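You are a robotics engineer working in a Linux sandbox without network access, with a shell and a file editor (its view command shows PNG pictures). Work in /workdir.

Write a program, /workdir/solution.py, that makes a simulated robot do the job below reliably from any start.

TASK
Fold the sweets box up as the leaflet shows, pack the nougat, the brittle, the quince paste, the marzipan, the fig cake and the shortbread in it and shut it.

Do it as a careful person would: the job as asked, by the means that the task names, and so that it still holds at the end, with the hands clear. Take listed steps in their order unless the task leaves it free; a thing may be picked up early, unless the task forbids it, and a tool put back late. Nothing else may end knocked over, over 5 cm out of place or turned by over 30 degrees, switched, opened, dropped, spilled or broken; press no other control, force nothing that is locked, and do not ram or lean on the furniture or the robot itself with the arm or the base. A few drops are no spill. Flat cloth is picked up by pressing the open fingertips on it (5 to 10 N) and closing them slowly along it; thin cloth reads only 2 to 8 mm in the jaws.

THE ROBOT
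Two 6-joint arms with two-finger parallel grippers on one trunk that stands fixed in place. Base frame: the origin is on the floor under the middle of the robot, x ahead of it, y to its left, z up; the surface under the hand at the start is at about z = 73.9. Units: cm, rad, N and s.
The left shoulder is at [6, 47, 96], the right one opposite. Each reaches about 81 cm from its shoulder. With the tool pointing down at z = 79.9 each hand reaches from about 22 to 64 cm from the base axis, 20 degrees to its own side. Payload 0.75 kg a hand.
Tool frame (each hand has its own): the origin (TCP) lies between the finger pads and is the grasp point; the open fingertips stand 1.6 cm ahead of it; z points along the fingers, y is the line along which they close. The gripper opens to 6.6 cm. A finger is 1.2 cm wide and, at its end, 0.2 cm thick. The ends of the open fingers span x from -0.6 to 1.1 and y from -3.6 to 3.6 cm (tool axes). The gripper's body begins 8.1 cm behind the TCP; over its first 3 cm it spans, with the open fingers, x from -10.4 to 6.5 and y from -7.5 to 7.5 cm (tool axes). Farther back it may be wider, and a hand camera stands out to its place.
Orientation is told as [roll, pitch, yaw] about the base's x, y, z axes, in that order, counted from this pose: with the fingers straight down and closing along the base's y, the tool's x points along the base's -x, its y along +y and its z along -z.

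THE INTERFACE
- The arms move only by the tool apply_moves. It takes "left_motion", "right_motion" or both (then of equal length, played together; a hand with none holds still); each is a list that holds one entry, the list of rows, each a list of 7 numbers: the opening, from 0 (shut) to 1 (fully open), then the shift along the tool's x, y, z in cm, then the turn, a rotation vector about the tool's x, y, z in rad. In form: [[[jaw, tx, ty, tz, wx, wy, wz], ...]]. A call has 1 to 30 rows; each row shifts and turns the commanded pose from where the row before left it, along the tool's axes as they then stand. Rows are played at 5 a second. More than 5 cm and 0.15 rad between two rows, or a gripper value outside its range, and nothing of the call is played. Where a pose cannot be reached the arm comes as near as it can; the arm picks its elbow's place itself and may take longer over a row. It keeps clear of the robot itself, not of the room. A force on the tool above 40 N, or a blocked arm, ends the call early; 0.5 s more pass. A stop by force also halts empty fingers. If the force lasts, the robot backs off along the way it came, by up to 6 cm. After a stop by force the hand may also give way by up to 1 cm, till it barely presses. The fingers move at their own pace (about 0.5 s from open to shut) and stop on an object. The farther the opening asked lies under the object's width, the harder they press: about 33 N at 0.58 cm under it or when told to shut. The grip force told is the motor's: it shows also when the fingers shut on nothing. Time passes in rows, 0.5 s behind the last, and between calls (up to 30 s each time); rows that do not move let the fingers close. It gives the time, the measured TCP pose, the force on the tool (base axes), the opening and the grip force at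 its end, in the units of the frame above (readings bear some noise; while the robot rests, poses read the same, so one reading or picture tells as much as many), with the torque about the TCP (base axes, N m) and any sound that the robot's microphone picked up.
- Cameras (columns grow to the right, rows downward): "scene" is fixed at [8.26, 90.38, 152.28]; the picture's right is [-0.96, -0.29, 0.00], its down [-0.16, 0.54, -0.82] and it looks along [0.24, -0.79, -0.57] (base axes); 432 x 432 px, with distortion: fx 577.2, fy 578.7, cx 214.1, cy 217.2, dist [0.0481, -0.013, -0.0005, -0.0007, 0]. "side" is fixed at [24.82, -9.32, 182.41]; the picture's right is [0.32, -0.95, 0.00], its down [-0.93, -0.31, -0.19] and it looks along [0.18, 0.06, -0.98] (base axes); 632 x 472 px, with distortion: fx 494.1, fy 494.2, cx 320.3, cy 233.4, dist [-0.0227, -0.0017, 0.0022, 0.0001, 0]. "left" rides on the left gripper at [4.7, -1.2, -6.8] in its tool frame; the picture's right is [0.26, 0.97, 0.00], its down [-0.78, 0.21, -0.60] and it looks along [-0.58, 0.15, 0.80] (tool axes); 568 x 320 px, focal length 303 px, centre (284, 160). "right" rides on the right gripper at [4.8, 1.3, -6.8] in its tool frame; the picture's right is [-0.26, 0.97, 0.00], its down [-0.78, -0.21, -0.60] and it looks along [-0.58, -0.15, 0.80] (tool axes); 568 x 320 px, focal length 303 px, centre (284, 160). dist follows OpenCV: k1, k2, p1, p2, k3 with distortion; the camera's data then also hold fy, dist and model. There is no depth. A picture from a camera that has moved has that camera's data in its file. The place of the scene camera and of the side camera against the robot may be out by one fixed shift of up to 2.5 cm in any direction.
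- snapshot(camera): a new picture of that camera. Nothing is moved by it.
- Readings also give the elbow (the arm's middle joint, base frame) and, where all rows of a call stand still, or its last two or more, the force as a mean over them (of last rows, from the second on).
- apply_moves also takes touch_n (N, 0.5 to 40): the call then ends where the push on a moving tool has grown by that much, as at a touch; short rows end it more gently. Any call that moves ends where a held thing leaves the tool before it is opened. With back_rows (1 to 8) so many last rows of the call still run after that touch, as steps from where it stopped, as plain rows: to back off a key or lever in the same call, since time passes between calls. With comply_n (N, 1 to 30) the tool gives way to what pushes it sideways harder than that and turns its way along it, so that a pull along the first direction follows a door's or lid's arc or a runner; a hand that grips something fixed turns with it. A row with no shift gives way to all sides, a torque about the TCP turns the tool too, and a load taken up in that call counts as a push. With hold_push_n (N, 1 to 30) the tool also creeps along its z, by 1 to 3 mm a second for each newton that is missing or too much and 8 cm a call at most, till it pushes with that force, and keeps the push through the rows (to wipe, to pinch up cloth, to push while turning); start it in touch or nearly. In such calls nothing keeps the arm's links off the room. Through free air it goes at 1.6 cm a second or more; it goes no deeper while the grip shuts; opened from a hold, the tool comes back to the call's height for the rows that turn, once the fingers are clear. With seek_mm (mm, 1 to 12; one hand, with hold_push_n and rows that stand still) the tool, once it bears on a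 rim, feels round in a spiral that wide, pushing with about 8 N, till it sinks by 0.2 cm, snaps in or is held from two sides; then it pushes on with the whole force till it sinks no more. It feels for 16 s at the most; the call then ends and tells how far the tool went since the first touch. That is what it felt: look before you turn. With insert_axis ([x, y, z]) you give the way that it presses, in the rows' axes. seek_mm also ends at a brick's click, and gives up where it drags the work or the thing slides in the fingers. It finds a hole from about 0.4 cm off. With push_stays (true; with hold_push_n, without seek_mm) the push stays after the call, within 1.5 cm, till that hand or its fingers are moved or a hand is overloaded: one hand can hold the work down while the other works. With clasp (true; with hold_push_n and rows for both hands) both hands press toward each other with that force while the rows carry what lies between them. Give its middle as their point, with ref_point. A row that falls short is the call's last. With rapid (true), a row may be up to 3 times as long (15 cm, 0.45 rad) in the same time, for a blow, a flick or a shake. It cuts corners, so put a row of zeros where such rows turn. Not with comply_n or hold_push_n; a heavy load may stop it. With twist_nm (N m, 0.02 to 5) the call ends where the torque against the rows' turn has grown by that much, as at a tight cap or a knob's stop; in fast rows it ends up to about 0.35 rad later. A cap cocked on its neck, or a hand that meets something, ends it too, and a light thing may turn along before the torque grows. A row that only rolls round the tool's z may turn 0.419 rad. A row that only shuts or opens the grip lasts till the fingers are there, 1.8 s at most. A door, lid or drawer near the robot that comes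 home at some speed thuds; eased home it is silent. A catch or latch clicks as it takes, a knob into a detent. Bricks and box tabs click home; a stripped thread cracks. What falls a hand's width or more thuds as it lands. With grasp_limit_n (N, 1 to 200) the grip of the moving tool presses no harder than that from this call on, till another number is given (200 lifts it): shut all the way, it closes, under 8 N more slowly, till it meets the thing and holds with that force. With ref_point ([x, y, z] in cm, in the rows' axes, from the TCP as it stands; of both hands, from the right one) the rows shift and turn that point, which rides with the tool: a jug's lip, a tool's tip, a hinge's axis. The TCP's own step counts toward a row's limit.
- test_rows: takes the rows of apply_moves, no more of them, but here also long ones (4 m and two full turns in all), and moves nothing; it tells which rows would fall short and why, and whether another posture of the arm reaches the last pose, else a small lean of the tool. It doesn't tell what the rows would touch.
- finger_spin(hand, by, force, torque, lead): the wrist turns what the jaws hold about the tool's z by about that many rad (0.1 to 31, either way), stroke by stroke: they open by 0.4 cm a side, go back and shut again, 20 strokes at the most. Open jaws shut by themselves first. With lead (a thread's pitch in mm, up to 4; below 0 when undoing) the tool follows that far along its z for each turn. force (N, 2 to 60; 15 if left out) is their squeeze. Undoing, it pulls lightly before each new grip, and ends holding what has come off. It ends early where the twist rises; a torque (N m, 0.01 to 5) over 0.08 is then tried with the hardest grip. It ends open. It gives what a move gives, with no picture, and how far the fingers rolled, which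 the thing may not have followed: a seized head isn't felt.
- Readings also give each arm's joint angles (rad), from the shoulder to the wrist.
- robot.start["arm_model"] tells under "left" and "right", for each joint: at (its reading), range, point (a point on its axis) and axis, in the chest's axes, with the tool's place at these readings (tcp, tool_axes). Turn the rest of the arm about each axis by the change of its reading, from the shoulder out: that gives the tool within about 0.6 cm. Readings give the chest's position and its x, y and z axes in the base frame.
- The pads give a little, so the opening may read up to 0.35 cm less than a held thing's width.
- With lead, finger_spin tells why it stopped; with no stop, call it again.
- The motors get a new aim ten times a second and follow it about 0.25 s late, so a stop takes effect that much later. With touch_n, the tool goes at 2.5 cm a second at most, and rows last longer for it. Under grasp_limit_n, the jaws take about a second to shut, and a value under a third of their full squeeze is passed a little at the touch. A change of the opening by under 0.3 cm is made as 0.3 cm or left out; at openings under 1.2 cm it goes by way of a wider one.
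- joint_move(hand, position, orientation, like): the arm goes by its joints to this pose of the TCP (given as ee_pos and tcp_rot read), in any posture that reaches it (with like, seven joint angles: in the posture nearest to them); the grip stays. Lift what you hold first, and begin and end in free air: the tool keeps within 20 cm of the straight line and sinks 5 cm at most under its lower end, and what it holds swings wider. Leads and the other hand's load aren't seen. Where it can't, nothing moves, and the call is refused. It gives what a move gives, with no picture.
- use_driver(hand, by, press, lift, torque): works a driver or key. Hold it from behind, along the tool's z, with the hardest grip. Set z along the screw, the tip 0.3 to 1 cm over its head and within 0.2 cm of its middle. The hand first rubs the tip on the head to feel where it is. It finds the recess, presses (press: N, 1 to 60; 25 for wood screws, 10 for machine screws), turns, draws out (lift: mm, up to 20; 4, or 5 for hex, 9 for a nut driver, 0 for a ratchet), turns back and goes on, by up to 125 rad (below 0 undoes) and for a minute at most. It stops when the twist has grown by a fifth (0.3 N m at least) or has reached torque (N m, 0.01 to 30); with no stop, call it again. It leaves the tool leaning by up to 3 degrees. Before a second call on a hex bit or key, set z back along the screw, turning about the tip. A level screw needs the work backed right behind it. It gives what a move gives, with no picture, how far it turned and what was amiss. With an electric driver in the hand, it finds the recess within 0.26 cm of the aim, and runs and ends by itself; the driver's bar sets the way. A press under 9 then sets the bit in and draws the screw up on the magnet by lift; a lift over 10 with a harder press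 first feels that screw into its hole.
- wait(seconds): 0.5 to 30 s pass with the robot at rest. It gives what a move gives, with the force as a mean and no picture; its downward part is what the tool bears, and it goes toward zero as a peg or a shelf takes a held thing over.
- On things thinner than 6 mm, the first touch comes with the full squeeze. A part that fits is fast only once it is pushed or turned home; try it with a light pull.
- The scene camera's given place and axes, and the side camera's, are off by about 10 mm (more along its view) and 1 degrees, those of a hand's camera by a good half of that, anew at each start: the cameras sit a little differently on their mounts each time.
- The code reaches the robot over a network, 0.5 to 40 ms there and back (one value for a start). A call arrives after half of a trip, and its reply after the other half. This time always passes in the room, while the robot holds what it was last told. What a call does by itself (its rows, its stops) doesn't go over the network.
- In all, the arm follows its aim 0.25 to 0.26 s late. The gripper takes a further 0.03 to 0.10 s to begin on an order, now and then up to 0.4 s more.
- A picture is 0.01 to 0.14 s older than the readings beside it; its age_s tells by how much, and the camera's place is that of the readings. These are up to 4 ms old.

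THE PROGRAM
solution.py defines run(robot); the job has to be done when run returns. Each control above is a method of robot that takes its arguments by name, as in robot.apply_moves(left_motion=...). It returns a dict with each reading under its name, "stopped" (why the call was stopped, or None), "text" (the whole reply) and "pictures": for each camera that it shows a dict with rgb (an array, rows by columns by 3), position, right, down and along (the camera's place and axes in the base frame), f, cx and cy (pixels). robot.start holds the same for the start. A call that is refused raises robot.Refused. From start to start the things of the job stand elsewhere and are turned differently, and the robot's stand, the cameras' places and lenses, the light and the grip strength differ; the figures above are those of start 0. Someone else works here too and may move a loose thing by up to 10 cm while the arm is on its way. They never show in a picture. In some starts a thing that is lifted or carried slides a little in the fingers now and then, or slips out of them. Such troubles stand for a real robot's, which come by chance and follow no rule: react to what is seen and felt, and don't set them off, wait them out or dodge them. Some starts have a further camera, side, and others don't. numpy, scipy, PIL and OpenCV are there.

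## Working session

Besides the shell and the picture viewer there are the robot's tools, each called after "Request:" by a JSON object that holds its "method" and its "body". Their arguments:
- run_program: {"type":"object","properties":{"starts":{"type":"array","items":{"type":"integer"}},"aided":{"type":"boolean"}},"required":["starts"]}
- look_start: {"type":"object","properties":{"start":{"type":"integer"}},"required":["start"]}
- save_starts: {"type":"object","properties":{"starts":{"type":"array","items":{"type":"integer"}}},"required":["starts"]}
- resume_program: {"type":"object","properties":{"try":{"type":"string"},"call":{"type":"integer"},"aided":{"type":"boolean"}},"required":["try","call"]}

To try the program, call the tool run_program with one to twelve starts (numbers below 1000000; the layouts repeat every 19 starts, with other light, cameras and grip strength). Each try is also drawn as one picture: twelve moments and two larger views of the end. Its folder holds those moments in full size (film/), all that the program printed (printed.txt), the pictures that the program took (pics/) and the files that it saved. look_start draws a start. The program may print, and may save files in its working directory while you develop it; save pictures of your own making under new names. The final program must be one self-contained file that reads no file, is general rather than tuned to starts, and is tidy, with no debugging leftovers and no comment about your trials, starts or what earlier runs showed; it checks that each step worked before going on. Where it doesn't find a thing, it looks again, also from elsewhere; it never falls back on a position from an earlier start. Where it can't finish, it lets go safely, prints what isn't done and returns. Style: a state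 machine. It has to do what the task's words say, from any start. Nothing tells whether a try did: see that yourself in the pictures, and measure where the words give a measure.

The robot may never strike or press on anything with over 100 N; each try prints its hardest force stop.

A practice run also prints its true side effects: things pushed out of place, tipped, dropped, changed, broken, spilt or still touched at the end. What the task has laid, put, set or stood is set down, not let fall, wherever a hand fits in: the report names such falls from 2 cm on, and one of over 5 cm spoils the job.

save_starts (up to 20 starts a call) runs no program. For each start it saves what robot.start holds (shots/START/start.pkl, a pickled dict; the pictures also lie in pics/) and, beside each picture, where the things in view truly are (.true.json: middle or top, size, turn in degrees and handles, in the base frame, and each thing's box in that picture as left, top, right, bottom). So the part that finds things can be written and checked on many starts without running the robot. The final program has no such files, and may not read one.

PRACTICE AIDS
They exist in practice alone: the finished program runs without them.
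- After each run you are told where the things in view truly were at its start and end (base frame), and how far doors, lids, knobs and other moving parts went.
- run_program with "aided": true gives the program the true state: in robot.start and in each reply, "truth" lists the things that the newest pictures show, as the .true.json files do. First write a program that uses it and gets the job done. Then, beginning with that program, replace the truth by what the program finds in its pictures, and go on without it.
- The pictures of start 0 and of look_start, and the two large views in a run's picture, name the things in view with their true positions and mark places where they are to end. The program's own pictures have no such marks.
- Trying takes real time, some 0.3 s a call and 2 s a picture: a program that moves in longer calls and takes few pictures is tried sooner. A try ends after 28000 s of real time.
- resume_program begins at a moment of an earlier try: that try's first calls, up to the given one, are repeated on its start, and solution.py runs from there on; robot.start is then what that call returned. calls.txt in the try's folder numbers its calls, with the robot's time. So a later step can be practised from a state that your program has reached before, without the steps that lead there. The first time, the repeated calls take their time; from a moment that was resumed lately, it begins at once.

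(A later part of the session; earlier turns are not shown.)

```bash
cd /workdir; wc -l src/*.py dev/*.py dev/*.sh; ls runs | tail -20
```

```text
   381 src/a_motion.py
   458 src/b_vision.py
    87 src/c_grips.py
   702 src/d_job.py
    22 dev/armerr.py
    21 dev/armerr2.py
    88 dev/blankfit.py
    21 dev/camlib.py
    76 dev/core0.py
    76 dev/core1.py
    66 dev/dry.py
     5 dev/ed.py
    28 dev/fake.py
  1628 dev/final.py
    62 dev/fingerfit.py
    85 dev/harness.py
    19 dev/ident.py
   273 dev/job.py
   118 dev/job_old.py
    18 dev/layouts.py
   275 dev/lid.py
   275 dev/lid_090.py
   165 dev/m.py
    19 dev/off.py
     9 dev/pics.py
    42 dev/probe.py
    18 dev/servo.py
    18 dev/sheet.py
    12 dev/show.py
    46 dev/steps.py
    13 dev/stub.py
    48 dev/views.py
     2 dev/build.sh
     1 dev/last.sh
     3 dev/stage.sh
     3 dev/sum.sh
  5183 total
087_start17
088_start17
089_start17
090_start17
091_start11
091_start17
091_start3
091_start8
092_start11
092_start17
092_start3
092_start8
093_start0
093_start11
093_start14
093_start17
093_start3
093_start8
094_start0
095_start3
```

```bash
cd /workdir; cat src/a_motion.py
```

```text
"""Folds the sweets box as its leaflet shows, packs the six sweets in it and shuts it.

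Lengths are in cm, forces in N and angles in degrees, except for joint angles and rotation vectors (rad).
Points are in the base frame, but with z counted from the table top. The box has axes of its own: u points away
from the robot, v from the lid towards the front wall.
"""
from collections import Counter, namedtuple
from contextlib import suppress

import cv2
import numpy as np
from numpy.linalg import norm
from scipy.ndimage import map_coordinates
from scipy.optimize import least_squares
from scipy.spatial.transform import Rotation

UP = np.array([0.0, 0.0, 1.0])
ZERO = np.zeros(3)
TABLE = 73.9 * UP
TOOL_DOWN = np.diag([-1.0, 1.0, -1.0])
OPEN = 6.6


class Trouble(Exception):
    """A step has not worked."""


class Refusal(Trouble):
    """A move is not possible, and nothing has moved."""


# ---------------------------------------------------------------------------------------------------- geometry

def vec(*values):
    return np.array(values, float)


def unit(v):
    return np.asarray(v, float) / norm(v)


def cos(angle):
    return np.cos(np.radians(angle))


def sin(angle):
    return np.sin(np.radians(angle))


def angle_of(x, y):
    return np.degrees(np.arctan2(y, x))


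def arc(a, b, angle):
    """The direction that lies by the angle from a towards b."""
    return a * cos(angle) + b * sin(angle)


def spin(w):
    """The matrix of a rotation vector."""
    return cv2.Rodrigues(np.asarray(w, float))[0]


def turned(axis, angle):
    return spin(np.radians(angle) * np.asarray(axis, float))


def rotvec(R):
    return Rotation.from_matrix(R).as_rotvec()


def tool_axes(along, closing):
    """The orientation of a tool that points along one direction and closes as nearly as it can along another."""
    z = unit(along)
    y = unit(closing - z * (closing @ z))
    return np.column_stack([np.cross(y, z), y, z])


def leaning(heading, lean, closing):
    """The orientation of a tool that points down and, by the lean, towards the heading."""
    return tool_axes(arc(-UP, unit(heading), lean), closing)


def flipped(R):
    return R * vec(-1, -1, 1)


# ------------------------------------------------------------------------------------------------------ motion

JOINTS = [0, 1, 3, 4, 5, 6]
TIP = vec(0.33, 0, 1.51)
BACKLASH = np.radians([0.05, 0.65, 0.35, 0.22, 0.22, 0.25])
STIFFNESS = vec(50, 300, 250, 9, 40, 10)
BODY = np.array([[x * s, y * t, z] for x, y in ((1, 2.5), (0, 7.5)) for t in (1, -1) for z in (-9.7, -12.7)
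                 for s in (-10.4, 6.5)])
STAND_EDGE, STAND_TOP = 18.0, 9.1


class Arm:
    """Kinematics of one arm."""

    def __init__(self, model, chest):
        origin = np.asarray(chest) - TABLE
        self.rest = np.array(model['at'])[JOINTS]
        self.points = np.array(model['point'])[JOINTS] + origin
        self.axes = np.array([unit(a) for a in np.array(model['axis'])[JOINTS]])
        self.low, self.high = np.array(model['range'])[JOINTS].T
        self.tcp = np.array(model['tcp']) + origin
        left, _, right = np.linalg.svd(np.array(model['tool_axes']).T)
        self.tool = left @ right
        self.shoulder = self.points[1]

    def forward(self, q):
        """The place and orientation of the TCP, and the Jacobian."""
        R, t, axes, points = np.eye(3), ZERO, [], []
        for axis, point, angle in zip(self.axes, self.points, q - self.rest):
            axes.append(R @ axis)
            points.append(R @ point + t)
            Q = spin(axis * angle)
            R, t = R @ Q, t + R @ (point - Q @ point)
        p, axes = R @ self.tcp + t, np.array(axes)
        return p, R @ self.tool, np.vstack([np.cross(axes, p - np.array(points)).T, axes.T])

    def inverse(self, p, R, q, calm=0):
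        """The joints near q for a pose, and the error left. `calm` keeps a straight wrist from spinning."""
        weights, roll, brake = vec(3, 3, 3, 20, 20, 20), q[3], np.diag([0, 0, 0, calm, 0, 0])
        for _ in range(30):
            at, Q, J = self.forward(q)
            error, J = np.r_[p - at, rotvec(R @ Q.T)] * weights, J * weights[:, None]
            step = np.linalg.solve(J.T @ J + 0.3 * np.eye(6) + brake, J.T @ error + brake[3] * (roll - q[3]))
            before, q = q, np.clip(q + step * min(1, 0.5 / (np.abs(step).max() + 1e-9)), self.low, self.high)
            if np.abs(q - before).max() < 3e-5:
                break
        allowed = (1.5 if abs(q[4]) < 0.4 else 0.3) if calm else 0
        return q, norm(error[:3]) / 3 + max(0, norm(error[3:]) - allowed)

    def guess(self, p, R):
        """Joints for a pose with the elbow up and the forearm rolled little."""
        wrist = p - 20 * R[:, 2]
        q = vec(np.arctan2(*(wrist - self.shoulder)[1::-1]), 0.4, 1.3, 0, 0, 0)
        for _ in range(12):
            at, Q, J = self.forward(q)
            J = (J[:3] + np.cross(J[3:].T, -20 * Q[:, 2]).T)[:, :3]
            step = np.linalg.solve(J.T @ J + 4 * np.eye(3), J.T @ (wrist - at + 20 * Q[:, 2]))
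            q[:3] = np.clip(q[:3] + np.clip(step, -0.4, 0.4), self.low[:3], self.high[:3])
        _, Q, J = self.forward(q)
        x, y = J[3:, 3], J[3:, 4]
        frame, sense = np.column_stack([x, y, np.cross(x, y)]), np.sign(x @ J[3:, 5])
        q[3:] = Rotation.from_matrix(frame.T @ R @ Q.T @ frame).as_euler('XYX') * [1, 1, sense]
        if abs(q[3]) > 2.2:
            q[3:] = q[3] - np.pi * np.sign(q[3]), -q[4], q[5] - np.pi * np.sign(q[5])
        if abs(q[4]) < 0.1:
            q[3:] = 0, q[4] * np.cos(q[3]), (q[5] + q[3] * sense + np.pi) % (2 * np.pi) - np.pi
        return q


class Hand:
    """Moves the point between the fingertips through waypoints.

    A waypoint is a dict; what it leaves out stays as it is. p, R: place and orientation; f, m: the force and moment
    to exert, got by aiming the soft joints beyond the pose; jaw: the opening; ramp: change the opening gradually;
    n: the least number of rows.
    """

    def __init__(self, rig, name):
        self.rig, self.name = rig, name
        self.arm = Arm(rig.robot.start['arm_model'][name], rig.reply['chest position'])
        self.offsets, self.bias = np.zeros(6), np.zeros(6)
        self.jaw = min(OPEN, self.opening())
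        self.anchor()

    def reading(self, what):
        return np.array(self.rig.reply[f'{self.name}_{what}'])

    def opening(self):
        return float(self.reading('opening'))

    def force(self):
        return self.reading('force')

    def joints(self):
        R = Rotation.from_euler('xyz', self.reading('tcp_rot')).as_matrix() @ TOOL_DOWN
        return self.arm.inverse(self.reading('ee_pos') - TABLE, R, self.reading('joint angles')[JOINTS])[0]

    def pose_at(self, q):
        p, R, _ = self.arm.forward(q + self.offsets)
        return p + R @ TIP, R

    def pose(self):
        return self.pose_at(self.joints())

    def heading(self, p):
        """The level direction from the shoulder to a point."""
        return unit((p - self.arm.shoulder) * vec(1, 1, 0))

    def anchor(self):
        """Takes the measured pose as the commanded one, as the robot does after a stop."""
        self.q = self.sent = self.joints()
        self.slack, self.f, self.m = np.zeros(6), ZERO, ZERO
        self.p, self.R = self.pose_at(self.q)

    def solve(self, p, R, q, calm=5):
        q, error = self.arm.inverse(p - R @ TIP, R, q + self.offsets, calm)
        return q - self.offsets, error

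    def posture(self, p, R):
        q = self.arm.guess(p - R @ TIP, R)
        return self.solve(p, R, q - self.offsets, 5 * (abs(q[4]) < 0.1))

    def margin(self, way):
        """How easily the arm follows the poses: far from joint limits, stand and table. Below -5: not at all."""
        p, R = way[0]['p'], way[0]['R']
        (q, error), least, rolled = self.posture(p, R), 0.5, 0
        for point in way:
            turn = rotvec(R.T @ point['R'])
            for t in np.linspace(0, 1, int(norm(turn) / 0.25) + 2)[1:]:
                if error > 0.1:
                    return -10 - error
                roll, at, Q = q[3], p + t * (point['p'] - p), R @ spin(t * turn)
                q, error = self.solve(at, Q, q)
                body = at + BODY @ Q.T
                room = min(np.maximum(body[:, 0] - STAND_EDGE, body[:, 2] - STAND_TOP).min(), body[:, 2].min())
                least = min(least, (q - self.arm.low).min(), (self.arm.high - q).min(), 0.2 * room)
                rolled += abs(q[3] - roll)
            p, R = point['p'], point['R']
        return least - 0.15 * rolled if error < 0.1 else -10 - error

    def easiest(self, way_for, options):
        """The option whose way has the best margin."""
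        margins = [self.margin(way_for(option)) for option in options]
        if max(margins) < -5:
            raise Trouble(f'the {self.name} hand cannot reach')
        return options[int(np.argmax(margins))]

    def rows_to(self, q):
        (a, Ra, _), (b, Rb, _), self.sent = self.arm.forward(self.sent), self.arm.forward(q), q
        shift, turn = Ra.T @ (b - a), rotvec(Ra.T @ Rb)
        n = int(max(1, np.ceil(norm(shift) / 4.9), np.ceil(norm(turn) / 0.149)))
        jaw = np.clip(self.jaw / OPEN, 0, 1)
        return [np.r_[jaw, spin(-turn * i / n) @ shift / n, turn / n].tolist() for i in range(n)]

    def plan(self, way):
        rows, before = [], dict(vars(self))
        for point in way:
            p, R, f = point.get('p', self.p), point.get('R', self.R), point.get('f', self.f)
            m, jaw = point.get('m', ZERO if 'f' in point else self.m), point.get('jaw', self.jaw)
            turn, first_jaw = rotvec(self.R.T @ R), self.jaw
            n = int(max(point.get('n', 1), np.ceil(norm(p - self.p) / 3 - 1e-6), np.ceil(norm(turn) / 0.14 - 1e-6)))
            for t in np.arange(1, n + 1) / n:
                Q = self.R @ spin(turn * t)
                q, error = self.solve(self.p + t * (p - self.p), Q, self.q)
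                if error > 0.1 + 1.2 * (abs(q[4]) < 0.2):
                    q, error = self.solve(self.p + t * (p - self.p), Q, q, 0)
                if error > 0.1 + 1.2 * (abs(q[4]) < 0.2):
                    vars(self).update(before)
                    raise Refusal(f'the {self.name} hand cannot reach {p.round(1)}')
                self.slack, self.q = np.clip(self.slack + 4 * (q - self.q), -BACKLASH, BACKLASH), q
                self.jaw = first_jaw + t * (jaw - first_jaw) if point.get('ramp') else jaw
                force = self.f + t * (f - self.f)
                moment = self.m + t * (m - self.m) + np.cross(Q @ TIP, force) / 100
                give = self.arm.forward(q)[2].T @ np.r_[force / 100, moment] / STIFFNESS
                rows += self.rows_to(q + self.slack + self.bias + give)
            self.p, self.R, self.f, self.m = p, R, f, m
        return rows

    def move(self, *way, **options):
        self.rig.play({self: self.plan(way)}, **options)

    def trim(self, times=2):
        """Takes out the error by which the joints have come to rest off their aim. Only in free air."""
        for _ in range(times):
            q = self.joints()
            p, R = self.pose_at(q)
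            if norm(p - self.p) < 0.1 and norm(rotvec(R @ self.R.T)) < 0.007:
                return
            if norm(p - self.p) > 2.5:
                raise Trouble(f'the {self.name} hand fell short')
            error = self.q - q
            self.slack = np.where(np.abs(error) > 0.001, np.sign(error) * BACKLASH, self.slack)
            self.bias = np.clip(self.bias + 0.8 * error, -0.04, 0.04)
            self.move({})

    def jump(self, point, detour=True):
        """Goes to a waypoint in free air by the joints; if the robot finds no way, by a detour through a higher posture."""
        q, error = self.posture(point['p'], point['R'])
        if error > 0.1:
            raise Trouble(f"the {self.name} hand cannot reach {point['p'].round(1)}")
        try:
            self.swing(q)
        except Refusal:
            if not detour:
                raise
            self.swing((self.q + q) / 2 - vec(0, 0.2, 0, 0, 0, 0))
            self.swing(q)
        self.p, self.R = point['p'], point['R']

    def swing(self, q):
        slack = np.clip(4 * (q - self.q), -BACKLASH, BACKLASH)
        sent = q + self.bias + slack
        p, R, _ = self.arm.forward(sent)
        self.rig.call('joint_move', hand=self.name, position=(p + TABLE).tolist(), like=np.insert(sent, 2, 0).tolist(),
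                      orientation=Rotation.from_matrix(R @ TOOL_DOWN).as_euler('xyz').tolist())
        self.q, self.sent, self.slack, self.f, self.m = q, sent, slack, ZERO, ZERO
        self.p, self.R = self.pose_at(q)

    def rise(self, height, jaw=None):
        """Goes straight up or, at the end of its reach, up and towards the shoulder."""
        jaw, missing = self.jaw if jaw is None else jaw, max(0, height - self.p[2])
        if missing < 1 and abs(jaw - self.jaw) < 0.1:
            return None
        for inwards in (0, 0.3, 0.7):
            with suppress(Refusal):
                p = self.p + missing * (UP - inwards * self.heading(self.p))
                return self.move(dict(p=p, f=ZERO, jaw=jaw), grasp_limit_n=200)
        raise Trouble(f'the {self.name} hand cannot rise')

    def hover(self, point, jaw, clear):
        """Comes to rest exactly at a waypoint, by way of a clear height unless it is close by."""
        if norm(rotvec(self.R.T @ point['R'])) > 0.6 or norm((point['p'] - self.p)[:2]) > 6:
            self.rise(clear, jaw)
            self.jump(dict(point, p=point['p'] + max(0, clear - point['p'][2]) * UP))
        self.move(dict(point, jaw=jaw, f=ZERO))
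        self.trim()

    def pinch(self, point, jaw, clear, run=5):
        """Goes along the fingers onto a piece of card and grips its faces."""
        self.hover(dict(p=point['p'] - run * point['R'][:, 2], R=point['R']), jaw, clear)
        self.move(dict(p=point['p'], n=3), dict(jaw=0, n=3), grasp_limit_n=200)
        self.check_pinch()

    def check_pinch(self):
        if not 0.09 < self.opening() < 1.3:
            raise Trouble(f'the {self.name} hand does not hold the card')

    def release(self, jaw, back):
        """Opens and backs out along the fingers. Card that springs out of the grip may stop this for a moment."""
        goal = dict(p=self.p - back * self.R[:, 2], R=self.R, f=ZERO)
        for last in (False, False, True):
            try:
                return self.move(dict(jaw=jaw, n=3), goal, grasp_limit_n=200)
            except Trouble:
                if last:
                    raise


class Rig:
    """The robot's two hands and its latest reply."""

    def __init__(self, robot):
        self.robot, self.reply = robot, dict(robot.start)
        self.left, self.right = Hand(self, 'left'), Hand(self, 'right')
        self.heard = ''

    def call(self, control, **arguments):
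        try:
            reply = getattr(self.robot, control)(**arguments)
        except self.robot.Refused as refusal:
            raise Refusal(f'{control} was refused: {refusal}') from None
        self.reply.update(reply)
        self.heard += ''.join(line for line in reply['text'].splitlines() if line.startswith('heard'))
        if reply['stopped']:
            self.left.anchor()
            self.right.anchor()
            raise Trouble(f"{control} was stopped: {reply['stopped']}")
        return reply

    def play(self, rows, **options):
        for first in range(0, max(map(len, rows.values())), 30):
            motions = {f'{hand.name}_motion': [part[first:first + 30]] for hand, part in rows.items()}
            self.call('apply_moves', **motions, **options)

    def together(self, ways):
        """The hands pass their waypoints at the same moments."""
        rows = {hand: [] for hand in ways}
        for points in zip(*ways.values()):
            for hand, point in zip(rows, points):
                rows[hand] += hand.plan([point])
            count = max(map(len, rows.values()))
            for hand, part in rows.items():
                part += [[hand.jaw / OPEN] + [0.0] * 6] * (count - len(part))
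        self.play(rows)
```

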